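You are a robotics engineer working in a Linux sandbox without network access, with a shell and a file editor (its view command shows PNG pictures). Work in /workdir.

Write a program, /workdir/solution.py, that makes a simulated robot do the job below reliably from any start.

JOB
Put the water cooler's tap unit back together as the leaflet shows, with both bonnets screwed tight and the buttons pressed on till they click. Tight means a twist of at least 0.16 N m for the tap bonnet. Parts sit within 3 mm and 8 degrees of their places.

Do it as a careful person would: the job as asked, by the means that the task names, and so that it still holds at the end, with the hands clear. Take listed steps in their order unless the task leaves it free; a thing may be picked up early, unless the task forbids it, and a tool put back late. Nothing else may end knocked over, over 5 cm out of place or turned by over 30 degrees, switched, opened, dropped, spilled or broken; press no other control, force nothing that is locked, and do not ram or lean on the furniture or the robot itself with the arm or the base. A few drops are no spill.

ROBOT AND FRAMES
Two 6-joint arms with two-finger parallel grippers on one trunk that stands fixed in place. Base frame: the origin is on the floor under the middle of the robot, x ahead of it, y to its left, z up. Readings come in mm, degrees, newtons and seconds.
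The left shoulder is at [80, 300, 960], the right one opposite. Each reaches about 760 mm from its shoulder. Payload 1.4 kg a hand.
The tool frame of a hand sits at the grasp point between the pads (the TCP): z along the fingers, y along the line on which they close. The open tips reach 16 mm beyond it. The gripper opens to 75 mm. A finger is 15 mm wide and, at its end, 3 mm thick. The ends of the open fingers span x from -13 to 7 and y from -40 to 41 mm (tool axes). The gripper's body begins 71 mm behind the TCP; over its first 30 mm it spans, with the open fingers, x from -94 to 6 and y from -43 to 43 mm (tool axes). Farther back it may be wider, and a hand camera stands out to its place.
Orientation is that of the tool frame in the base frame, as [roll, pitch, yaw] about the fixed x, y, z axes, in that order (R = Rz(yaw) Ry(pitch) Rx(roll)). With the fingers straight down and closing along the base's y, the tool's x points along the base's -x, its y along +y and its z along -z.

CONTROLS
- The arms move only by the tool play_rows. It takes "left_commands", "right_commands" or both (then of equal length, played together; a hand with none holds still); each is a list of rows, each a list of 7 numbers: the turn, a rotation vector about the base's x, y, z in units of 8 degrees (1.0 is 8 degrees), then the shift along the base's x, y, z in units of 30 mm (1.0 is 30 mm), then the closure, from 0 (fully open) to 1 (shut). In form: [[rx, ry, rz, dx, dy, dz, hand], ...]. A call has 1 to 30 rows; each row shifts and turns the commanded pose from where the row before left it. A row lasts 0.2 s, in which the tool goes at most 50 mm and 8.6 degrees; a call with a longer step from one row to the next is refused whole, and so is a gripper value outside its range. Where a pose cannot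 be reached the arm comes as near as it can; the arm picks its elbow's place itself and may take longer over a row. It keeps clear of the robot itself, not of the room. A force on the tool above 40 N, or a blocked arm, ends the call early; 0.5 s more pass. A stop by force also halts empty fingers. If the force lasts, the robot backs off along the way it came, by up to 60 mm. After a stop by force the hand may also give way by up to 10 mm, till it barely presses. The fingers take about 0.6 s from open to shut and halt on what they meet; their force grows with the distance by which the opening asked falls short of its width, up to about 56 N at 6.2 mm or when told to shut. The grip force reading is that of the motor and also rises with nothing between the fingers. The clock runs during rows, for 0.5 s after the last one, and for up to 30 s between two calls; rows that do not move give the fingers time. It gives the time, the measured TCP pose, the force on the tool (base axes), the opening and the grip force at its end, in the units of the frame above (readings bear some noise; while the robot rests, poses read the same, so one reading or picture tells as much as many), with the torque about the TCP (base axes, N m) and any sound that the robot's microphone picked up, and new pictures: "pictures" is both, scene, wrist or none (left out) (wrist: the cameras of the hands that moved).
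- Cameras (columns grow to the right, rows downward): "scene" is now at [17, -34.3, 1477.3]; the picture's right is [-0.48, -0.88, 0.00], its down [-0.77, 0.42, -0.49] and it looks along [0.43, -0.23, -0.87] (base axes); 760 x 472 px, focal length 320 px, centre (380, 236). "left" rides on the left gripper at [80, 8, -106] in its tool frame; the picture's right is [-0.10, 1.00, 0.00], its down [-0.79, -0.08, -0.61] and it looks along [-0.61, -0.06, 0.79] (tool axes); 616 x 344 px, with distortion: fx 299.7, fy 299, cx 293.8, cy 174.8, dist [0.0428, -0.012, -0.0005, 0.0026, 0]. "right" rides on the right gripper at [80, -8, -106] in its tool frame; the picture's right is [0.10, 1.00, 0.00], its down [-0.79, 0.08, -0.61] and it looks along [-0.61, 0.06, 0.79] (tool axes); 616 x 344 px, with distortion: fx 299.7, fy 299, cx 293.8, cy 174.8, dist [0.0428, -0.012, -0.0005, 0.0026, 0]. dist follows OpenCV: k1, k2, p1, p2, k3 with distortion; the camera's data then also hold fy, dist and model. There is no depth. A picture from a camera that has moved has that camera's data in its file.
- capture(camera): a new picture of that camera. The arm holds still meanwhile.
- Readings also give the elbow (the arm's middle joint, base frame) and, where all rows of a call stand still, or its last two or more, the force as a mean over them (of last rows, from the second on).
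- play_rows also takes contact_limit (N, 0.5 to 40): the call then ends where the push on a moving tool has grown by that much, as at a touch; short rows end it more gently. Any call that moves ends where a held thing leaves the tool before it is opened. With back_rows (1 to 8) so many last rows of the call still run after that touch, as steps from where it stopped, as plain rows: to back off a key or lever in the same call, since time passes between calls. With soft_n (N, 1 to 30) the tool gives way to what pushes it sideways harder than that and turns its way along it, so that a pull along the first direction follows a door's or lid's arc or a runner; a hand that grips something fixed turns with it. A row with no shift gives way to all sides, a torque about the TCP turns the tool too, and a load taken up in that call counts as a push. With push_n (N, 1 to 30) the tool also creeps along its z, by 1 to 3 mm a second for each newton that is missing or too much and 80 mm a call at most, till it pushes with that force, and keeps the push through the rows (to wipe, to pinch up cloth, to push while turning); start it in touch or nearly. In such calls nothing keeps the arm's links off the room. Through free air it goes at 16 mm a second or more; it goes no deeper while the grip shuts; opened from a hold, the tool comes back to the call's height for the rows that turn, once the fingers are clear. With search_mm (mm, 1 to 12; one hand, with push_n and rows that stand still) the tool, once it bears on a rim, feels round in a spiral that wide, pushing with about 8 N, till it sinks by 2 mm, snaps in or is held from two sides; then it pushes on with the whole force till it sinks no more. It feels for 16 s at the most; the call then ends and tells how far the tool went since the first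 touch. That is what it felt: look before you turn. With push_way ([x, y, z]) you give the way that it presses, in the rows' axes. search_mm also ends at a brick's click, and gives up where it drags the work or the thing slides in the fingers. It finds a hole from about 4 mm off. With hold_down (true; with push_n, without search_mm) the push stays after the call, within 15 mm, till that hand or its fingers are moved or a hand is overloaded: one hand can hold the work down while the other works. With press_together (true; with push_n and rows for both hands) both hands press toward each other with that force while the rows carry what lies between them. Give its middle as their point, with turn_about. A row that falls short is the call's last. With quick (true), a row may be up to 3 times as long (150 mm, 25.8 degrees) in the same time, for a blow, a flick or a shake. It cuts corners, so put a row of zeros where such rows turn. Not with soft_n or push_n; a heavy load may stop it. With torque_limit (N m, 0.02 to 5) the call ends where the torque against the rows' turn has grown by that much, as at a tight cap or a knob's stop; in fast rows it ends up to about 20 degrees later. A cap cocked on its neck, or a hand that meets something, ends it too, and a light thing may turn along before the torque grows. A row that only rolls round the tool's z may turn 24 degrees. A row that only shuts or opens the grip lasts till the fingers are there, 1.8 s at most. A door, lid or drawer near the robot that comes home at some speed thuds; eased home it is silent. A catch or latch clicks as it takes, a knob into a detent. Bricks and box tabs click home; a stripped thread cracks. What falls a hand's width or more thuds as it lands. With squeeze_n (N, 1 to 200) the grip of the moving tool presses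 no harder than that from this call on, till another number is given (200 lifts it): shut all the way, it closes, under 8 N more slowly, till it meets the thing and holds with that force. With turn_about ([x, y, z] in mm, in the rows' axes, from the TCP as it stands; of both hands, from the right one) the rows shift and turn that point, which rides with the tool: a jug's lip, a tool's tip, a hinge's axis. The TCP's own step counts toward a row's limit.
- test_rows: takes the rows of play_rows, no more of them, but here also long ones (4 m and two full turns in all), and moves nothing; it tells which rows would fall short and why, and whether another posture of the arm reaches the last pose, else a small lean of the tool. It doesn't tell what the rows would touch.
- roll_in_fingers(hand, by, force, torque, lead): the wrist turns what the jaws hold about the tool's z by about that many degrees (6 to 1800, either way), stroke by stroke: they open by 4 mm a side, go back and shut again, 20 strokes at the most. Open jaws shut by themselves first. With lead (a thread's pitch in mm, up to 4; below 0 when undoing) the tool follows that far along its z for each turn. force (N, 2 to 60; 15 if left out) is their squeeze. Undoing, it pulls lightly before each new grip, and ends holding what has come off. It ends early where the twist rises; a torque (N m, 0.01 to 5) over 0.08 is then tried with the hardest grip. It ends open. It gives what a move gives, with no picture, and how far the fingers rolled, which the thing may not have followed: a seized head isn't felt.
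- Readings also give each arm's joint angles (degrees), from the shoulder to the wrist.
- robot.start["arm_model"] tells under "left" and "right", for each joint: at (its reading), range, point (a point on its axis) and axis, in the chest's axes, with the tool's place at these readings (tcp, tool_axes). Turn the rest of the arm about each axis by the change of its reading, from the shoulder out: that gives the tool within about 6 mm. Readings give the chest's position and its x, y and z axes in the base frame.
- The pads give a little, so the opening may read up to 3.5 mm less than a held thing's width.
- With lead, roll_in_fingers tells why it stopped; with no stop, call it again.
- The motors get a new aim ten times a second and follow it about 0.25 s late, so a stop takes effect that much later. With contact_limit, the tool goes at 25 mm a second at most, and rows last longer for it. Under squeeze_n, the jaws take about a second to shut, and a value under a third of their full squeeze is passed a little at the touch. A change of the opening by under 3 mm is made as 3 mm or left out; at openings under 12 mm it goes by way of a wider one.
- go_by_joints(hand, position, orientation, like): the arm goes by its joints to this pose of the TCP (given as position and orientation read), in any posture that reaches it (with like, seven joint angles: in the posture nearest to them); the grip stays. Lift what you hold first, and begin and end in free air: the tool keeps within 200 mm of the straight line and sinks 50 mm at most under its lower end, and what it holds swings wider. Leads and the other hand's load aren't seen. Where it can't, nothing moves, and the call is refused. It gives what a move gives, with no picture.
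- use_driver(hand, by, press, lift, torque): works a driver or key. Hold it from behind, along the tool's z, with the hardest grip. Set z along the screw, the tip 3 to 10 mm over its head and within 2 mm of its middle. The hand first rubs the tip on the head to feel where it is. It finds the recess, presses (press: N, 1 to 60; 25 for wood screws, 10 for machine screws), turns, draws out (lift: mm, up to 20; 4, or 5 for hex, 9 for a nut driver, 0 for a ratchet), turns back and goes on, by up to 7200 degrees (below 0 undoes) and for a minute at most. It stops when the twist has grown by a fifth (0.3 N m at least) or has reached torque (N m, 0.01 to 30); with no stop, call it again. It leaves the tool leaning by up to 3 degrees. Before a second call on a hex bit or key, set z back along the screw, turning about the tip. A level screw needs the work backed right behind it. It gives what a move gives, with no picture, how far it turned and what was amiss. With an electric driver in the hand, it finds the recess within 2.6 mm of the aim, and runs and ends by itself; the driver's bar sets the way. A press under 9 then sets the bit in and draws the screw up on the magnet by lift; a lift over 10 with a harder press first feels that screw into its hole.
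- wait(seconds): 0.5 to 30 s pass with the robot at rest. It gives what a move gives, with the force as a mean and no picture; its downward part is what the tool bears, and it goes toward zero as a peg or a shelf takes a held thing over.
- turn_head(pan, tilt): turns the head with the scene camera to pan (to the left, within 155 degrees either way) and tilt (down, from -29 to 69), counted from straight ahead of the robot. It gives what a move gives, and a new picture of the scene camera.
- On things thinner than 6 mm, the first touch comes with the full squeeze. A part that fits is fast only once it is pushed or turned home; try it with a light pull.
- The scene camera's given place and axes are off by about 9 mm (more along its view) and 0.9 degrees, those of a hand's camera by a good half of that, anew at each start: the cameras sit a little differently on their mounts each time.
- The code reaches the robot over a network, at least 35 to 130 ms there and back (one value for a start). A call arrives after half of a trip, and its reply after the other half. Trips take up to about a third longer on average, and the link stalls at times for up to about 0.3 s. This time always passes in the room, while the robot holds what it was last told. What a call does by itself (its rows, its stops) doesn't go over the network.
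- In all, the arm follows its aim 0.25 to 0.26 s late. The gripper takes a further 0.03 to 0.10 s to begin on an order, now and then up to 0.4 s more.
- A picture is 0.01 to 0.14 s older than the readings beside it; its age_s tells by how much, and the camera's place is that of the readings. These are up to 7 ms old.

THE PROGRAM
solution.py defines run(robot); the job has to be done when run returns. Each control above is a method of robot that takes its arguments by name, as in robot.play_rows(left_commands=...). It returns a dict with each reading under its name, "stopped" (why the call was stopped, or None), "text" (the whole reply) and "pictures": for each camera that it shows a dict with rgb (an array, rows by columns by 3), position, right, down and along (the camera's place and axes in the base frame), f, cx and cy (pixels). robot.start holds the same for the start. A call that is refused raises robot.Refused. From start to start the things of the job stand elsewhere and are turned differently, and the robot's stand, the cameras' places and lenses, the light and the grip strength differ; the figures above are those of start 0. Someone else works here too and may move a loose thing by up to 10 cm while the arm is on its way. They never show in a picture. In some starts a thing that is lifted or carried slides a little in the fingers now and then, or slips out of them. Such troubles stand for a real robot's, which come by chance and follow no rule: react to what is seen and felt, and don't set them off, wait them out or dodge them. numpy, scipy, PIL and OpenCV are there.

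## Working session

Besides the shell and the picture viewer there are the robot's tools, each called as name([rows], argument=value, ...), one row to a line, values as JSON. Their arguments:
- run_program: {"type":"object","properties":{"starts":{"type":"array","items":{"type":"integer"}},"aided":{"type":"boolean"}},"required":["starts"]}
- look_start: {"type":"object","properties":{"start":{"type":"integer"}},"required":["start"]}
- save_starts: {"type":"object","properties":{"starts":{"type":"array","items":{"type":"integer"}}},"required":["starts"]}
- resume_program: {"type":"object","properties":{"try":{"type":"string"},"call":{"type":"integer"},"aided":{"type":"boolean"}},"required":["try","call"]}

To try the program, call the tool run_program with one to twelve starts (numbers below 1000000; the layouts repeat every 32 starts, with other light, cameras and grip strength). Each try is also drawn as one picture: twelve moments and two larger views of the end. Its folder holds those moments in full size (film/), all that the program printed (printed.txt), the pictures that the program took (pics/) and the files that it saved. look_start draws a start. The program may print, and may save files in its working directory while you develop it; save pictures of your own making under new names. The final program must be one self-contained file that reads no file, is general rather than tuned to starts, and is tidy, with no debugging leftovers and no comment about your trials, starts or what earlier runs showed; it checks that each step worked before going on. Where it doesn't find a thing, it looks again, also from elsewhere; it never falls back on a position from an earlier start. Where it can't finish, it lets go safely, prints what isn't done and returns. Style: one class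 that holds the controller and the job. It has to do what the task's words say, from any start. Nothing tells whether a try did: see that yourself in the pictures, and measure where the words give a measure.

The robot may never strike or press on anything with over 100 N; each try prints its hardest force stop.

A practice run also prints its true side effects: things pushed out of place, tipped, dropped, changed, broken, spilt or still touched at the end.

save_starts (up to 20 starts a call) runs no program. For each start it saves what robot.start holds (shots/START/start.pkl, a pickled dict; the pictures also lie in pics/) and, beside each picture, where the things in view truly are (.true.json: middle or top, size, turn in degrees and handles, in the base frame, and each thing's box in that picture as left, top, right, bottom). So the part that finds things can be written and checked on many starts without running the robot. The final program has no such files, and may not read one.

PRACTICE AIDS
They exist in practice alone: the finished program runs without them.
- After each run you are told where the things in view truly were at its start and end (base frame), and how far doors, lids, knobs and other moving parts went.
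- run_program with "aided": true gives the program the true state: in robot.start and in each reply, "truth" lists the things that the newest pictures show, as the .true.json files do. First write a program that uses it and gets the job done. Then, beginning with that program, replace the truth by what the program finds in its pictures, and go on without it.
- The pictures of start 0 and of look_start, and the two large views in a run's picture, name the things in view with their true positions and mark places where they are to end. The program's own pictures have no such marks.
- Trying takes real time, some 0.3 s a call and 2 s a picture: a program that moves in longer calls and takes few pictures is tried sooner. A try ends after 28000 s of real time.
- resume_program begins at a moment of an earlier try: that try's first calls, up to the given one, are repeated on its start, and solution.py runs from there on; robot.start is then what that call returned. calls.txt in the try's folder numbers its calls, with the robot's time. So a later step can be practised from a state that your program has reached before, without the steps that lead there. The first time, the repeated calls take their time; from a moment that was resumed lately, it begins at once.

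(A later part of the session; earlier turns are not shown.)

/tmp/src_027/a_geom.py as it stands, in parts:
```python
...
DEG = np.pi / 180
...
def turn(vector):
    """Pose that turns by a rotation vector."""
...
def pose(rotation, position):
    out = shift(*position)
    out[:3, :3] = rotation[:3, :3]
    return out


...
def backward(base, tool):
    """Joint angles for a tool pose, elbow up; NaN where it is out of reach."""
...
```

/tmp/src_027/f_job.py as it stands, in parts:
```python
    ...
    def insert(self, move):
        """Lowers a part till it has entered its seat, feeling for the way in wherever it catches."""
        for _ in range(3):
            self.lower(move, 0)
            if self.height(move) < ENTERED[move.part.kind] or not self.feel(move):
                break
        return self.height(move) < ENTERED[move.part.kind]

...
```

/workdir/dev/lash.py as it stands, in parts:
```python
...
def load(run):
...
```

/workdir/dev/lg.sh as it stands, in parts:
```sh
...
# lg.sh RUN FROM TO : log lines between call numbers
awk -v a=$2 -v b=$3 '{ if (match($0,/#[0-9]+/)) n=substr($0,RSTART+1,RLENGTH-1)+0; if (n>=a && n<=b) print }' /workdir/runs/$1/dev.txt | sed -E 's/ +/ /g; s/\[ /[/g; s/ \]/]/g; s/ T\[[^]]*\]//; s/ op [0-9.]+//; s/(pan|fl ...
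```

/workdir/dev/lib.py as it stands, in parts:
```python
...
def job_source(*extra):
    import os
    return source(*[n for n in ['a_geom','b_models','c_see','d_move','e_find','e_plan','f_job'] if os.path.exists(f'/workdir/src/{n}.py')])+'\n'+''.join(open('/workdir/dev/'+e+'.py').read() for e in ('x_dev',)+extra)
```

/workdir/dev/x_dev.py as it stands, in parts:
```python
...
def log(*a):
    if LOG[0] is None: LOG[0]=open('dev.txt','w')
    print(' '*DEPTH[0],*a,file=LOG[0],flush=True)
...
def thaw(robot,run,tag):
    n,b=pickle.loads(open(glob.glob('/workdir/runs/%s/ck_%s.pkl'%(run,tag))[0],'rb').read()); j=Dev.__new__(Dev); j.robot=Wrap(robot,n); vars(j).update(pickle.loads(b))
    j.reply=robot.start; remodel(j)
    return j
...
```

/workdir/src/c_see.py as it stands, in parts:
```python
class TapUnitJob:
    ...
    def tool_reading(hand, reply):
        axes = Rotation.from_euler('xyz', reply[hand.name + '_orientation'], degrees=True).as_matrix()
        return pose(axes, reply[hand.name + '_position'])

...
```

```bash
cd /workdir && export OMP_NUM_THREADS=1 OPENBLAS_NUM_THREADS=1 && cat > /tmp/t.py <<'E'
import sys
sys.path.insert(0,'/workdir/dev'); from lib import *
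exec(job_source())
L=pickle.load(open('runs/027_start42/log.pkl','rb'))
R={n:(k,a,r) for n,k,a,r in L}
print(R[374][2]['text'][:900])
class Rb: start=R[369][2]; Refused=Exception
Rb.start={}
j=thaw(Rb,'027_start42','seal1'); h=j.hands[1]
C=h.command
for n in (370,373,374,375):
    for i,row in enumerate(R[n][1]['right_commands']):
        row=np.array(row); C=pose(turn(row[:3]*8*DEG)@C,C[:3,3]+row[3:6]*30)
        if i%6==5 : print(n,i,C[:3,3],backward(h.shoulder,C)/DEG)
    C2=j.tool_reading(h,R[n][2]); print('  read',C2[:3,3],backward(h.shoulder,C2)/DEG)
    if n==374: C=C2
E
python3 /tmp/t.py; cat /tmp/lay0.txt
```

```text
time_s: 578.8
left_position: [294.7, 496.3, 1040.1]
left_orientation: [-179.9, 17.3, -140.1]
left_force: [0.6, 0.6, -0.2]
left_torque: [-0.01, 0.0, -0.03]
left_opening: 74.8
left_finger_force: 0.2
left_joint angles: [-39.9, 2.5, 0.0, 87.8, 72.5, 89.9, 0.0]
left_elbow: [84.0, 319.9, 1224.0]
right_position: [197.3, -396.9, 1413.2]
right_orientation: [78.3, 65.3, 38.2]
right_force: [0.9, -0.3, -1.6]
right_torque: [0.0, -0.04, -0.02]
right_opening: 66.1
right_finger_force: 0.1
right_joint angles: [-29.6, -31.8, 0.0, 55.4, 61.4, 101.6, 23.2]
right_elbow: [-43.0, -241.0, 1184.1]
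right hand out of reach, approached as far as the arm can: row 28 (row 28: the arm can't take that pose from this posture; short by 9.0 mm and 2.0 degrees)
right joints allow a turn about the tool's z of: [0.0, 0.0]
chest position: [-0.1, 0.0, 959.7]
chest axes: [[1.0, 0.0, 0.0], [0.0, 1.0, 0.0], [0.0, 0.0, 1.0]]
head 
370 5 [382.6  68.1 894. ] [ 55.6  56.6  41.9  74.1  11.5 -35.5]
  read [381.9  68.  908.2] [ 55.6  56.1  39.5  76.4  11.3 -35.5]
373 5 [ 384.4   71.8 1013.4] [ 52.   42.7  39.1  74.3   3.6 -21.8]
373 11 [ 351.6   51.6 1173.7] [47.1 23.3 39.1 71.1 -8.8 -0.2]
373 17 [ 297.7   12.7 1288.4] [ 43.6   9.   39.1  68.8 -18.   15.7]
373 23 [ 335.   -61.  1341.3] [ 32.5   4.5  35.2  67.9 -12.9  23.3]
373 29 [ 354.5 -196.1 1414. ] [12.9 -1.3 29.2 66.5 -3.6 34.5]
  read [ 353.6 -193.8 1409.4] [13.7 -2.5 31.9 65.7 -3.2 34.1]
374 5 [ 339.9 -258.8 1438.4] [ 2.5 -5.1 29.1 65.6 -0.6 37.8]
374 11 [ 301.9 -321.1 1446.6] [-11.7 -13.1  35.9  63.2  -1.3  33.8]
374 17 [ 237.  -372.  1449.9] [-30.3 -23.7  44.9  60.1  -2.2  28.5]
374 23 [ 186.1 -387.1 1447. ] [ 135.5  -12.4   56.6  238.1    2.8 -155.5]
374 29 [ 222.4 -394.5 1349.2] [-39.4 -31.2  61.8  68.8  -3.7  26.3]
  read [ 197.3 -396.9 1413.2] [ 159.6  -15.6   59.5  231.3  -20.7 -157.6]
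375 5 [ 136.2 -374.8 1269.5] [ 154.8  -15.5   59.6  192.2  -20.4 -146.5]
375 11 [  14.6 -306.3 1192.7] [ 150.   -15.3   59.7  153.1  -20.1 -135.5]
375 17 [-110.1 -209.  1214.3] [ 145.2  -15.2   59.8  114.1  -19.9 -124.4]
375 23 [-168.4 -144.7 1276.7] [ 142.   -14.8   60.3   88.   -19.4 -117. ]
375 29 [-172.1 -137.3 1262.5] [ 142.   -13.8   61.9   88.   -18.2 -117. ]
  read [ 162.4 -386.1 1304.9] [ 145.9  -16.1   60.7  203.8  -11.4 -153.7]
```

```bash
cd /workdir && export OMP_NUM_THREADS=1 OPENBLAS_NUM_THREADS=1 && grep -n -E "CHECKPOINT|PLAN|TROUBLE|!#" runs/027_start36/dev.txt | cut -c1-170 | sed -n 1,70p; cat /tmp/lay0.txt
```

```text
1: CHECKPOINT pan0 call 0 t 0.0 cpu 1
20: PLAN pan 0 left grasp 7 lean 45 rating 19.8 to [-0.8 -0.  19. ] [-0.2  0.   1. ] 1s
45: CHECKPOINT float0 call 81 t 205.7 cpu 95
46: PLAN float 0 right grasp 6 lean 48 rating 18.5 to [-0.1  0.  17.9] [-0.2 -0.   1. ] 1s
70: CHECKPOINT grille0 call 131 t 281.7 cpu 101
71: PLAN grille 0 right grasp 30 lean -20 rating 15.9 to [-1.2 -0.  38.8] [-0.3  0.   1. ] 1s
120: CHECKPOINT seal1 call 229 t 388.2 cpu 109
121: PLAN seal 1 left grasp 5 lean 42 rating 22.5 to [  0.   52.1 166. ] [0. 0. 1.] 1s
146: CHECKPOINT seal-1 call 275 t 465.4 cpu 113
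147: PLAN seal -1 right grasp 5 lean 42 rating 22.5 to [  0.  -52.1 166. ] [0. 0. 1.] 0s
167:  !#316 stopped in row 6 (right hand): the arm was blocked; the commanded pose is now the measured one
174: CHECKPOINT plunger1 call 323 t 536.2 cpu 117
175: PLAN plunger 1 left grasp 6 lean 48 rating 23.7 to [  0.   52.1 177. ] [0. 0. 1.] 1s
203: CHECKPOINT plunger-1 call 382 t 615.6 cpu 122
204: PLAN plunger -1 right grasp 7 lean 53 rating 22.7 to [  0.  -52.1 177. ] [0. 0. 1.] 0s
227: CHECKPOINT spring1 call 427 t 693.6 cpu 125
228: PLAN spring 1 left grasp 5 lean 42 rating 20.3 to [  0.   52.1 192. ] [0. 0. 1.] 1s
250:  TROUBLE #481 the way with the spring is blocked
258: PLAN spring 1 left grasp 5 lean 42 rating 20.3 to [  0.   52.1 192. ] [0. 0. 1.] 1s
291: CHECKPOINT spring-1 call 558 t 884.7 cpu 134
292: PLAN spring -1 right grasp 5 lean 42 rating 20.7 to [  0.  -52.1 192. ] [0. 0. 1.] 0s
320: CHECKPOINT bonnet1 call 615 t 961.3 cpu 137
321: PLAN bonnet 1 left grasp 6 lean 100 rating 20.0 to [  0.   52.1 169. ] [0. 0. 1.] 1s
402:  !#821 stopped in row 12 (left hand): the torque grew by the amount asked; the commanded pose is now the measured one
411:  !#843 stopped in row 3 (left hand): the torque grew by the amount asked; the commanded pose is now the measured one
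416:  !#852 stopped in row 6 (left hand): the torque grew by the amount asked; the commanded pose is now the measured one
420: CHECKPOINT bonnet-1 call 856 t 1367.0 cpu 150
421: PLAN bonnet -1 right grasp 6 lean 100 rating 17.8 to [  0.  -52.1 169. ] [0. 0. 1.] 1s
499:  !#1049 stopped in row 20 (right hand): the torque grew by the amount asked; the commanded pose is now the measured one
504:  !#1060 stopped in row 20 (right hand): the torque grew by the amount asked; the commanded pose is now the measured one
508: CHECKPOINT blue1 call 1064 t 1747.9 cpu 162
509: PLAN blue button 1 left grasp 8 lean 56 rating 13.8 to [  0.   52.1 221.3] [0. 0. 1.] 2s
516:  TROUBLE #1084 the fingers missed the blue button
517: PLAN blue button 1 left grasp 8 lean 56 rating 13.6 to [  0.   52.1 221.3] [0. 0. 1.] 2s
525:  TROUBLE #1106 the hand did not reach the blue button
526: PLAN blue button 1 left grasp 8 lean 56 rating 10.7 to [  0.   52.1 221.3] [0. 0. 1.] 2s
534:  TROUBLE #1128 the hand did not reach the blue button
535: PLAN blue button 1 left grasp 8 lean 56 rating 8.3 to [ -0.   52.1 221.3] [0. 0. 1.] 2s
543:  TROUBLE #1148 the hand did not reach the blue button
544: PLAN blue button 1 left grasp 8 lean 56 rating 8.7 to [  0.   52.1 221.3] [0. 0. 1.] 2s
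569:  !#1229 stopped in row 6 (left hand): the arm was blocked; the commanded pose is now the measured one
571:  !#1230 stopped in row 6 (left hand): the arm was blocked; the commanded pose is now the measured one
573:  !#1231 stopped in row 6 (left hand): the arm was blocked; the commanded pose is now the measured one
591:  !#1290 heard: snap
598: CHECKPOINT grey-1 call 1297 t 2041.1 cpu 187
599: PLAN grey button -1 right grasp 7 lean 53 rating 18.9 to [  0.  -52.1 221.3] [0. 0. 1.] 0s
620:  !#1342 heard: snap
0 [ 594. -120.] bonn:D bonn:(11)D blue:D 16s
1 [494.  80.] gril:D bonn:D 12s
```

```bash
cd /workdir && export OMP_NUM_THREADS=1 OPENBLAS_NUM_THREADS=1 && sed -n 228,257p runs/027_start36/dev.txt | sed -E 's/ +/ /g' | cut -c1-150; cat > /tmp/t.py <<'E'
import sys
sys.path.insert(0,'/workdir/dev'); from lib import *
exec(job_source())
L=pickle.load(open('runs/027_start36/log.pkl','rb'))
for n,k,a,r in L:
    if 452<=n<=482 and k=='play_rows' and 'left_commands' in a:
        rows=np.array(a['left_commands']); print(n,len(rows),rows[:,:3].sum(0)*8,rows[:,3:6].sum(0)*30,r['left_position'],np.delete(r['left_joint angles'],2))
E
python3 /tmp/t.py
```

```text
 PLAN spring 1 left grasp 5 lean 42 rating 20.3 to [ 0. 52.1 192. ] [0. 0. 1.] 1s
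 > take #429
 #433 L un99 sp85 spring@mat [ 92.9 317.3 0.2] ax[0. 0.] y0.4 d[-0.1 0.4 0.7] t0
 settle 3 [ 0.3 0.8 0.1 0.2 0.2 -0.6] 
 #438 L un99 sp80 spring@mat [ 93.2 316.4 0.2] ax[0. 0.] y0.5 d[ 0.1 -0.4 0.8] t0
 settle 1 [ 0.2 0.2 -0.5 0.5 -0.5 0.5] 
 #441 L un99 sp68 spring@mat [ 93.4 316.2 0.2] ax[0. 0.] y0.8 d[ 0.3 -0.6 0.7] t0
 settle 3 [ 0.3 1.1 0.1 0.1 -0.2 -0.5] 
 #449 L un99 sp92 spring@left [ 84.1 315.8 51.3] ax[-1.6 0.5] y0.5 d[ 0.8 -0.9 -0.2] t0
 > mate #449
 travel left False [ 586.9 34.2 1014. ] 0s
 #452 L un87 sp95 spring@left [ -0.4 53.1 235.7] ax[ 1.2 -0.8] y-20.3 d[ 1.1 -0.5 0.3] t3
 #457 L un87 pl94 sp83 R un88 pl90 sp59 spring@left [ 1.6 51.9 233.5] ax[ 0.4 -0.3] y-19.8 d[ 1.9 -0.5 0.1] t3
 settle 8 [ 0. 0.4 -0.1 -1.5 0.7 -4.3] FAIL
 #467 L un90 pl87 sp97 R un88 pl92 sp61 spring@left [ 2.6 50.8 238.8] ax[-0.2 -0. ] y-19.9 d[ 1.9 -0.6 0.3] t2
 settle 8 [ 0. 0.6 -0.2 -0.6 0.3 -14.3] FAIL
 nudge #476 [ 0.2 1.1 -0.3 -0.5 -0.1 -8.3] h 59.1 F[ 1.6 -1.1 0. ] T[0. 0.03 0. ] op 12.1
 nudge #477 [ 0.7 1.6 -0.6 -0.8 0.4 -10.8] h 65.4 F[0.2 1.1 0.5] T[-0.01 0. -0.03] op 12.1
 > feel #477
 nudge #478 [-11.9 -22.2 -0.5 63.3 -33.3 137.5] h -72.1 F[-1.3 0.2 5.7] T[-0.18 -0.39 -0.01] op 12.1
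 #481 L un88 sp69 R un89 pl88 sp50 spring@left [-60.3 83.8 122.2] ax[ 21. -11.2] y-18.7 d[ 1. -0.2 -2. ] t27
 NOTHOME spring behind [-60.5 -60.5] above [-71.7 -72.2] plunger@unit [ 1. 52. 177.1] ax[0.1 0.1] y0.0 d[ 0.2 -0.2 0.5] t0
 TROUBLE #481 the way with the spring is blocked
 > lay_down #481
 #486 L un99 sp92 spring@left [ 93.5 314. 47.5] ax[-0.4 0.4] y0.6 d[ 1.7 -0.2 -1. ] t2
 #488 L un99 sp84 spring@left [ 92.1 314.6 10.7] ax[0.2 0.2] y0.7 d[ 1.3 -0.7 -0.8] t2
 settle 4 [-0.1 0.9 0.1 3.3 0.3 1.9] FAIL
 nudge #493 [-0.1 0.6 0.1 -0.5 0.2 -7.5] h -185.9 F[-0.5 0.8 -1. ] T[-0.01 0.03 0. ] op 12.1
 nudge #494 [-0.1 0.6 0.1 3.1 0.2 2.2] h -192.6 F[ 2.6 -1.2 -1. ] T[-0.01 0.02 -0.03] op 12.1
 #497 L un99 sp80 spring@mat [ 89.8 315.4 0.1] ax[0. 0.] y0.8 d[ 0. -0.8 0.7] t0
453 2 [-1.4 -2.2  0.4] [-0.1  2.  17.1] [587.7, 33.0, 997.6] [27.7 54.  28.2 57.3 95.1  7.3]
458 1 [ 0.4  1.  -0.1] [ 1.3 -1.2 -5.8] [589.9, 31.9, 1012.5] [27.7 55.5 22.5 59.7 95.   7.3]
459 3 [ 1.   1.9 -0.1] [ -1.    1.  -16.5] [587.2, 32.6, 985.7] [27.8 55.5 27.5 57.9 95.1  7.3]
460 3 [-1.9 -3.8 -0.1] [ 1.2 -1.3 33.4] [589.5, 31.3, 1017.4] [27.8 54.7 23.  59.4 95.1  7.3]
461 4 [1.9 3.6 0.1] [ -1.2   0.5 -33.1] [589.1, 32.5, 994.6] [27.7 56.4 24.  59.5 95.   7.3]
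462 1 [-0.7 -2.  -0.4] [-1.6  2.3 23.9] [586.0, 33.8, 1001.3] [27.7 54.4 26.2 58.9 95.   7. ]
463 1 [0.2 0.7 0.1] [  3.7  -2.8 -15.4] [588.6, 32.0, 999.3] [27.8 54.5 26.9 57.7 95.1  7.1]
464 1 [-0.4 -0.2  0.4] [-2.3  0.4  5.6] [587.7, 32.4, 999.2] [27.7 53.9 28.  57.2 95.   7.6]
465 1 [ 0.2 -0.4 -0.5] [0.7 0.6 0.8] [588.8, 31.9, 1002.5] [27.7 53.9 27.5 57.2 95.   7.1]
468 2 [ 0.6  0.9 -0.2] [-0.7  0.4 -5.1] [587.0, 33.3, 999.9] [27.7 55.  25.6 59.  95.   6.8]
469 1 [-0.2 -0.2  0.1] [ 2.9 -1.6 -2.7] [589.7, 31.2, 996.5] [27.8 55.9 24.7 58.7 95.   6.9]
470 1 [-0.7 -0.7  0.3] [-4.1  1.1 14.5] [586.8, 33.1, 1003.4] [27.7 55.4 23.9 60.  95.   7. ]
471 2 [ 0.8  1.2 -0.2] [  2.9  -0.9 -15. ] [588.7, 31.8, 998.7] [27.8 55.6 24.7 58.9 95.   6.9]
472 1 [ 0.1  0.2 -0. ] [-2.3  0.9 -1.2] [586.2, 32.8, 986.1] [27.8 55.3 27.6 58.  95.1  6.9]
473 3 [-1.4 -2.8 -0. ] [ 2.  -1.4 24.5] [589.5, 32.5, 1019.0] [27.7 54.5 23.1 59.4 95.1  6.9]
474 5 [1.7 3.9 0.6] [ -1.1   1.6 -33.9] [587.9, 31.7, 980.5] [27.9 57.1 25.2 59.1 95.2  7.2]
475 4 [-1.3 -2.9 -0.2] [-1.1 -0.7 29.9] [587.9, 31.8, 1012.0] [27.9 57.7 17.8 62.9 95.2  7.2]
476 1 [-0.7 -1.2  0. ] [ 0.5 -0.2 12.8] [587.8, 32.8, 1015.7] [27.8 55.3 21.9 60.6 95.2  7.2]
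477 1 [0.  0.6 0.5] [ 1.  -0.1 -7.6] [587.8, 32.1, 1021.3] [27.8 55.9 19.6 61.7 95.3  7.6]
478 8 [15.6 29.7 -0.2] [ -73.4   38.1 -159.9] [532.3, 61.5, 884.6] [27.8 67.2 21.5 75.8 95.3  7.6]
479 2 [-3.3 -6.6 -0. ] [18.6 -9.3 33.2] [534.5, 61.4, 887.9] [27.7 67.3 20.7 75.9 95.3  7.6]
```

```bash
cd /workdir && for d in runs/026* runs/027_start{36,39,47,58}; do echo == $d; awk '/CHECKPOINT blue1/{f=1} f' $d/dev.txt | grep -E "nudge|press|HOME|feel" | sed -E 's/ +/ /g; s/\[ /[/g; s/ T\[[^]]*\]//; s/ op [0-9.]+//; s/plunger@.*//; s/nudge #[0-9]+ \[[^ ]+ [^ ]+ [^ ]+/n[/' | cut -c1-70 | paste -sd'|' | fold -w 4000; done | cut -c1-1500; cat /tmp/lay0.txt
```

```text
== runs/026_start31
 n[ -1.5 0.8 -1.6] h 9.2 F[1.8 -1.2 -0.3]| n[ -3.8 2.9 -5.7] h 8.9 F[0.3 -1.1 1.8]| n[ -4.6 2.2 -5.7] h 8.7 F[1.6 -0.2 1.8]| press 7 h 6.1 F[-0.5 0.2 5.5] | press 11 h 4.4 F[0.5 -1. 10.6] | press 14 h 11.9 F[-0.5 0.4 -0.1] | press 17 h 10.1 F[-0.7 -0.9 0. ] | NOTHOME button behind [5.2 4.9] above [9. 9.] | n[ -0.3 0.3 0.1] h 5.8 F[-1.9 -0.1 -0.5]| n[ -0.7 0.6 -6.5] h 6.3 F[0.2 -0.3 1.1]| n[ -0.7 0.8 -5.2] h 5.5 F[-1. -0.1 2.5]| n[ -0.7 0.5 -5.6] h 5.1 F[-2.8 1.2 0. ]| n[ -0.7 0.6 -6.3] h 5.4 F[-0.7 0.8 1. ]| press 7 h -1.0 F[-0.7 1.2 4.7] | press 11 h -3.8 F[0.4 -0.5 10.8] snap| HOME button behind [1.3 1.7] above [0.5 0.4] | n[ -1.5 -0.2 -1.5] h 7.6 F[-0.4 -0.6 0.5]| n[ -0.5 -0.5 0.7] h 1.0 F[-2. -0.3 0.7]| n[ -1.6 0.5 -2.3] h 1.3 F[1.3 0.5 0.4]| n[ -1.8 0.3 -2.8] h 0.8 F[-1.7 -1.2 1.7]| press 7 h -1.3 F[0.7 0.6 8.6] snap| HOME button behind [0.8 0.9] above [0.4 0.4] 
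== runs/026_start4

== runs/026_start8
 n[ 0.6 0.9 -2.2] h 7.2 F[0.1 -0.4 0.2]| n[ -0.3 -0.1 0.5] h 0.8 F[-1.5 -0.4 0.9]| n[ -0.3 0.2 -1.9] h 0.9 F[-0.8 0.7 1.5]| n[ -0.4 0.1 -2.9] h 0.9 F[-0.4 1.3 1.4]| press 7 h -1.3 F[0.8 -0.1 5.8] | press 11 h -3.8 F[0.6 -0.5 9.4] snap| HOME button behind [0.7 0.4] above [1.2 1. ] | n[ -1.2 1. -1.6] h 6.8 F[0.3 -0.7 -0.3]| n[ 0.9 -0.1 -2.2] h 3.0 F[0.5 -0.6 -0.3]| n[ -1.2 0.6 -2.7] h 1.7 F[0.3 -0.9 1.6]| n[ -1.1 0.5 -2.4] h 1.4 F[-0.8 1. 1.2]| n[ -0.8 0.7 -3.6] h 1.6 F[-0.1 0.5 1. ]| press 7 h -1.1 F[-0.3 -0.3 5.4] | press 11 h -4.1 F[0.1 -0.2 8.2] snap| HOME button behind [0.6 0.4] above [0.2 0.2] 
== runs/027_start36
 n[ 0.4 1.2 3.8] h 3.2 F[-1.3 0.2 0.8]| n[ -0.5 1.9 -3.8] h 2.8 F[-3.1 0.9 1.4]| n[ -1.3 1.6 -4. ] h 2.4 F[-0.8 -0.3 3.7]| press 7 h -1.8 F[1.1 0.3 7.2] | press 11 h 3.6 F[-2.3 1.3 3.5] | press 14 h 1.9 F[-2.6 1.7 4.4] | press 17 h -0.1 F[-2.9 1.1 4.4] | NOTHOME button behind [1.2 1.5] above [2. 2.] | n[ -0.1 0.3 -0.6] h 6.5 F[-0.9 0. -0.7]| n[ 0.4 0.2 0.9] h 1.2 F[-0.1 0.8 1. ]| n[ -0.4 0.1 -1.8] h 0.8 F[0.8 -0.2 2.7]| n[ -0.6 0.1 -2.9] h 0.9 F[-1.1 -0.4 1.7]| press 7 h -3.3 F[-2.4 0.2 5.9] snap| HOME button behind [0.2 0.1] above [0.6 0.5] | n[ -0.2 -0.8 -2.4] h 10.3 F[-1.5 -0.5 -0.5]| n[ -0.4 0.5 1.5] h 4.3 F[2. 0.9 0.2]| n[ -0.2 -0.5 -3.8] h 3.6 F[-0.1 -0.5 0.7]| n[ -0.9 -0.5 -2.8] h 1.9 F[-0.3 -0.1 1. ]| n[ -0.7 -0.5 -2.8] h 1.8 F[-0.1 0.1 1.7]| n[ -1.6 -0.9 -3.5] h 1.5 F[-1.4 -0.8 2.2]| press 7 h -1.7 F[0.4 0. 4.9] snap| HOME button behind [0.9 0.8] above [1.6 1.7] 
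== runs/027_start39
 n[ 0.4 -0.4 -0.2] h 6.6 F[-0.5 0.4 -0.3]| n[ -0.2 -0.7 -1.1] h 3.2 F[0. -0.3 0.8]| n[ -1.4 -1.7 -3.9] h 2.9 F[0.2 0.6 1.7]| n[ -1.3 -1.6 -4.5] h 2.9 F[-1.2 -1.2 2.1]| press 7 h 1.0 F[1.7 0.9 6. ] | press 11 h -1.5 F[0.8 -0.5 8.8] snap| HOME button behind [0.1 0.4] above [0.6 0.7] | n[ -1. 1.1 -0.1] h 8.1 F[-0.2 -0.7 0.2]| n[ -0.9 0.2 0.5] h 3.1 F[-0.3 0.7 0.7]| n[ -0.9 -0.8 -3.9] h 2.9 F[0.4 0.2 0.9]| n[ -0.9 -0.7 -4.2] h 2.6 F[0.1 0.6 2.1]| press 7 h 1.3 F[-0.4 1. 6.1] | press 11 h -0.6 F[-0.1 0.7 8.7] snap| HOME button behind [-0.2 0.1] above [0.9 0.7] 
== runs/027_start47
 n[ 0.1 0. -1.6] h 8.5 F[-0.3 0.4 0.3]| n[ -0.4 0.4 -1.2] h 5.2 F[-2.1 1.1 -0.3]| n[ -0.4 0.3 -0.6] h 1.3 F[-0.8 0.8 -0.2]| n[ -0.3 0.4 -1.8] h 0.8 F[0.3 0.1 1. ]| n[ -0.5 0.1 -2.8] h 0.8 F[0.3 0.4 2. ]| press 7 h -0.1 F[0.3 -0.5 6. ] | press 11 h -2.3 F[1.4 -0.9 9.6] snap| HOME button behind [0.1 0.5] above [0.9 0.7] | n[ -0. -1.1 -4. ] h 10.3 F[1. 0.5 0.2]| n[ 0.7 0.3 0.3] h 5.5 F[0.8 1.1 0. ]| n[ 0.1 -0.1 -1.4] h 2.4 F[0.5 0.3 1.7]| n[ 0.7 0.2 -3. ] h 2.0 F[-1.2 -0.7 0.2]| n[ 0.1 -0.1 -3.7] h 1.7 F[-0.4 0.8 2.5]| press 7 h -1.0 F[-0.3 0.2 5.4] | press 11 h -3.2 F[0.3 0.8 8.7] snap| HOME button behind [0.2 -0.1] above [0.5 0.5] 
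== runs/027_start58
 n[ 0.2 0. -0.5] h 8.5 F[-0.7 -0.6 -0.2]| n[ 0.3 -0. -0.5] h 4.5 F[-0.4 -0.3 -0.1]| n[ -0.2 -0.3 -1.5] h 1.5 F[-1. 0.1 1.2]| n[ -0.3 -0.4 -2.3] h 1.3 F[-0.5 -0.6 1.7]| n[ -0.4 -0.5 -3.2] h 1.2 F[-1.4 -1.1 1.8]| press 7 h -1.1 F[-0.1 -1.3 6.6] | press 11 h -3.0 F[0.6 -0.4 9. ] snap| HOME button behind [0.1 -0.1] above [0.8 1. ] | n[ -0.7 -0.4 -2.3] h 10.9 F[1.1 1. 0.1]| n[ -0.1 -0.2 0.8] h 5.7 F[-1.1 -0.5 -0.7]| n[ -0.5 -0.3 -0.4] h 1.6 F[-1.5 0. 0.5]| n[ -0.1 0.1 -2.8] h 1.8 F[0.5 1.4 1. ]| n[ -0. -0. -3.2] h 1.2 F[-2.3 -0.4 -0.3]| press 7 h -1.1 F[-0.2 0.1 6.3] | press 11 h -3.6 F[0.3 0.7 8.7] snap| HOME button behind [0.1 0.5] above [0.7 0.7] 
0 [ 594. -120.] bonn:D bonn:(11)D blue:D 16s
1 [494.  80.] gril:D bonn:D 12s
2 [592. -20.] bonn:D bonn:D 15s
3 [594. -20.] seal:D bonn:D 10s
4 [594. -20.] blue:NONE[[158.0, 237.0]] grey:(11) 11s
```

```bash
cd /workdir && export OMP_NUM_THREADS=1 OPENBLAS_NUM_THREADS=1 && sed -n 509,550p runs/027_start36/dev.txt | sed -E 's/ +/ /g' | cut -c1-130 | grep -E "#" | head -30; ls runs/027_start36/v10[6-9]* | tr '\n' ' '; grep -n "blue" runs/027_start36/dev.txt | head -3 | cut -c1-200
```

```text
 > take #1065
 #1069 L bl84 blue button@mat [160.6 235. -0. ] ax[0. 0.] y-0.3 d[ 0.5 -1.2 0.3] t0
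 #1071 L bl73 bl83 blue button@mat [159.9 235. 0. ] ax[0. 0.] y-0.2 d[-0.2 -1.2 0.4] t0
 #1076 L bl86 blue button@mat [159.6 234. 0. ] ax[0. 0.] y-0.1 d[-0.5 -2.2 0.4] t0
 TROUBLE #1084 the fingers missed the blue button
 > take #1087
 #1091 L bl84 blue button@mat [159.7 233.3 -0. ] ax[0. 0.] y-0.2 d[2.7 1.1 0.3] t0
 #1094 L bl83 blue button@mat [160. 232.3 -0. ] ax[0. 0.] y-0.5 d[3. 0.1 0.3] t0
 #1101 L bl89 blue button@mat [159.1 231.6 -0. ] ax[0. 0.] y-0.6 d[ 2.1 -0.6 0.3] t0
 TROUBLE #1106 the hand did not reach the blue button
 > take #1109
 #1113 L bl79 blue button@mat [158.5 231.7 -0. ] ax[0. 0.] y-0.4 d[ 2.5 -2.6 0.3] t0
 #1116 L bl75 blue button@mat [158.2 231. -0. ] ax[0. 0.] y-0.4 d[ 2.2 -3.2 0.3] t0
 #1123 L bl89 blue button@mat [157.6 230.3 -0. ] ax[0. 0.] y-0.4 d[ 1.6 -3.9 0.3] t0
 TROUBLE #1128 the hand did not reach the blue button
 > take #1131
 #1135 L bl90 blue button@mat [157.3 231. -0. ] ax[0. 0.] y-0.6 d[ 1.3 -4.2 0.3] t0
 #1139 L bl70 bl78 blue button@mat [157.3 231.3 -0. ] ax[0. 0.] y-0.8 d[ 1.2 -4. 0.3] t0
 #1143 L bl91 blue button@mat [156.6 230.5 0. ] ax[0. 0.] y-1.1 d[ 0.6 -4.7 0.4] t0
 TROUBLE #1148 the hand did not reach the blue button
 > take #1151
 #1155 L un99 bl96 blue button@mat [160.6 232.5 0.1] ax[0. 0.] y-1.3 d[ 1.5 -2.4 0.4] t0
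 #1160 L bl81 blue button@mat [160.1 232.9 0.1] ax[0. 0.] y-1.3 d[ 1. -2. 0.4] t0
 #1167 L bl74 bl76 blue button@mat [160.1 232.1 0.1] ax[0. 0.] y-1.4 d[ 0.8 -2.7 0.4] t0
runs/027_start36/v1063.pkl runs/027_start36/v1069.pkl runs/027_start36/v1071.pkl runs/027_start36/v1076.pkl runs/027_start36/v1091.pkl runs/027_start36/v1094.pkl 4: locate 9 blue button [(2.5, [752.0, 215.0, 748.0])]
508: CHECKPOINT blue1 call 1064 t 1747.9 cpu 162
509: PLAN blue button 1 left grasp 8 lean 56 rating 13.8 to [  0.   52.1 221.3] [0. 0. 1.] 2s
```

```bash
cd /workdir && export OMP_NUM_THREADS=1 OPENBLAS_NUM_THREADS=1 && ls runs/027_start36/ | grep -E "o10[6-9]|o11[0-7]" | tr '\n' ' '; rm -f /tmp/a.png; python3 dev/om.py 027_start36 1069,1076,1155,1167 2 0.6; cat dev/om.py; ls runs/027_start36/pics | head -3
```

```text
o1063.jpg o1069.jpg o1071.jpg o1076.jpg o1091.jpg o1094.jpg o1101.jpg o1113.jpg o1116.jpg o1123.jpg o1135.jpg o1139.jpg o1143.jpg o1155.jpg o1160.jpg o1167.jpg o1176.jpg o1179.jpg 277 (826, 1478, 3)
"""montage of overlay jpgs: om.py run 'n1,n2,...|a:b' cols scale [crop x0,y0,x1,y1]"""
import sys,glob,cv2,numpy as np
run=glob.glob('/workdir/runs/'+sys.argv[1]+'*')[0]; F=sorted(glob.glob(run+'/o*.jpg')); N=[int(f[-8:-4]) for f in F]
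a=sys.argv[2]
if ':' in a: lo,hi=[int(v) for v in a.split(':')]; sel=[f for f,n in zip(F,N) if lo<=n<=hi]
else: sel=[F[N.index(int(v))] for v in a.split(',') if v]
cols=int(sys.argv[3]) if len(sys.argv)>3 else 3; sc=float(sys.argv[4]) if len(sys.argv)>4 else .4
ims=[]
for f in sel:
    im=cv2.imread(f)
    if len(sys.argv)>5:
        x0,y0,x1,y1=[int(v) for v in sys.argv[5].split(',')]; im=im[y0:y1,x0:x1].copy(); cv2.putText(im,f[-8:-4],(4,22),0,.7,(0,255,255),2)
    ims.append(cv2.resize(im,None,fx=sc,fy=sc,interpolation=cv2.INTER_AREA if sc<1 else cv2.INTER_CUBIC))
h=max(i.shape[0] for i in ims); w=max(i.shape[1] for i in ims); W=np.zeros((-(-len(ims)//cols)*h,cols*w,3),np.uint8)
for k,i in enumerate(ims): W[k//cols*h:k//cols*h+i.shape[0],k%cols*w:k%cols*w+i.shape[1]]=i
cv2.imwrite('/tmp/a.png',W); print(N if len(N)<60 else len(N),W.shape)
000_left.json
000_left.png
000_right.json
```

View /tmp/a.png

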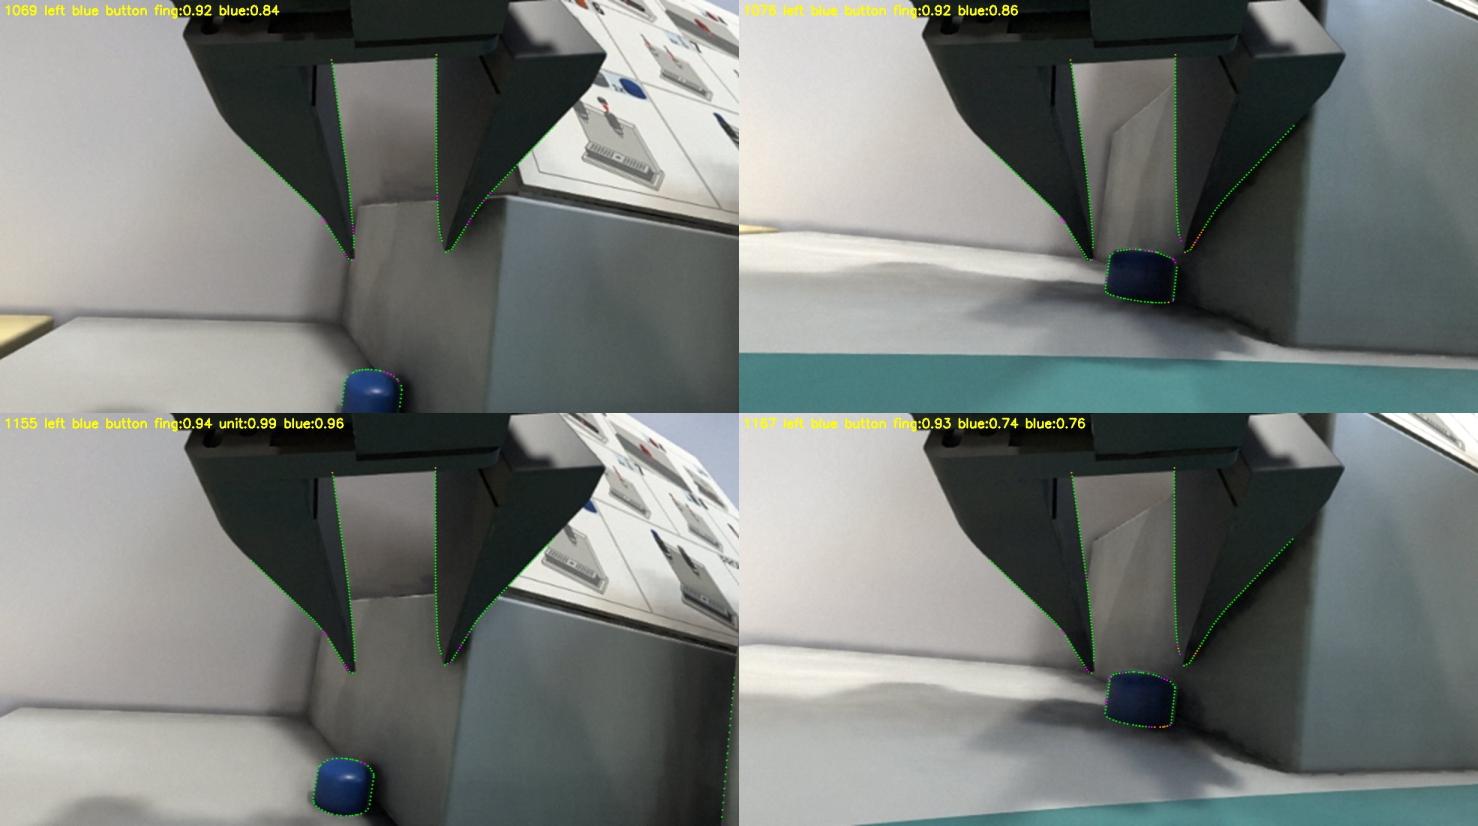

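```bash
cd /workdir && export OMP_NUM_THREADS=1 OPENBLAS_NUM_THREADS=1 && cat dev/x_e1.py; sleep 240; cat /tmp/lay0.txt
```

```text
KEEP=True
def run(robot):
    j=Dev(Wrap(robot))
    def go():
        j.survey()
        for name,side in STEPS[:NSTEPS]:
            j.note=name; j.checkpoint(name.split()[0]+str(side))
            for k in range(4):
                try:
                    j.recover()
                    if j.advance(name,side): break
                except RuntimeError as e: print(e)
            else: break
        j.checkpoint('end')
    guarded(j,go)
NSTEPS=9
0 [ 594. -120.] bonn:D bonn:(11)D blue:D 16s
1 [494.  80.] gril:D bonn:D 12s
2 [592. -20.] bonn:D bonn:D 15s
3 [594. -20.] seal:D bonn:D 10s
4 [594. -20.] blue:NONE[[158.0, 237.0]] grey:(11) 11s
5 [394. -20.] 14s
6 [494.  80.] gril:D bonn:D 14s
7 [394. -20.] pan:D bonn:NONE[[142.0, -269.0]] 17s
8 [494. -20.] 12s
9 [494. -70.] bonn:D 13s
10 [394. -20.] gril:L bonn:D grey:absent 21s
11 [494. -70.] bonn:D bonn:D 13s
12 [444. -20.] bonn:D 13s
13 [394.  30.] gril:(10) bonn:D 13s
14 [544. -20.] bonn:D 11s
15 [544.  30.] bonn:D 17s
16 [544. -20.] bonn:D 10s
17 [394. -20.] pan:D bonn:D 19s
18 [ 544. -120.] bonn:D bonn:absent 9s
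19 [394. -20.] 12s
20 [444.  80.] gril:D 13s
21 [ 544. -120.] bonn:D 10s
22 [394. -20.] 13s
23 [494. -20.] seal:absent bonn:D 11s
24 [494.  30.] 11s
25 [544.  30.] gril:(11) 10s
26 [394. -20.] pan:D bonn:D 15s
27 [444.  30.] gril:(12) bonn:D bonn:D 14s
28 [394.  30.] gril:D bonn:D 16s
```

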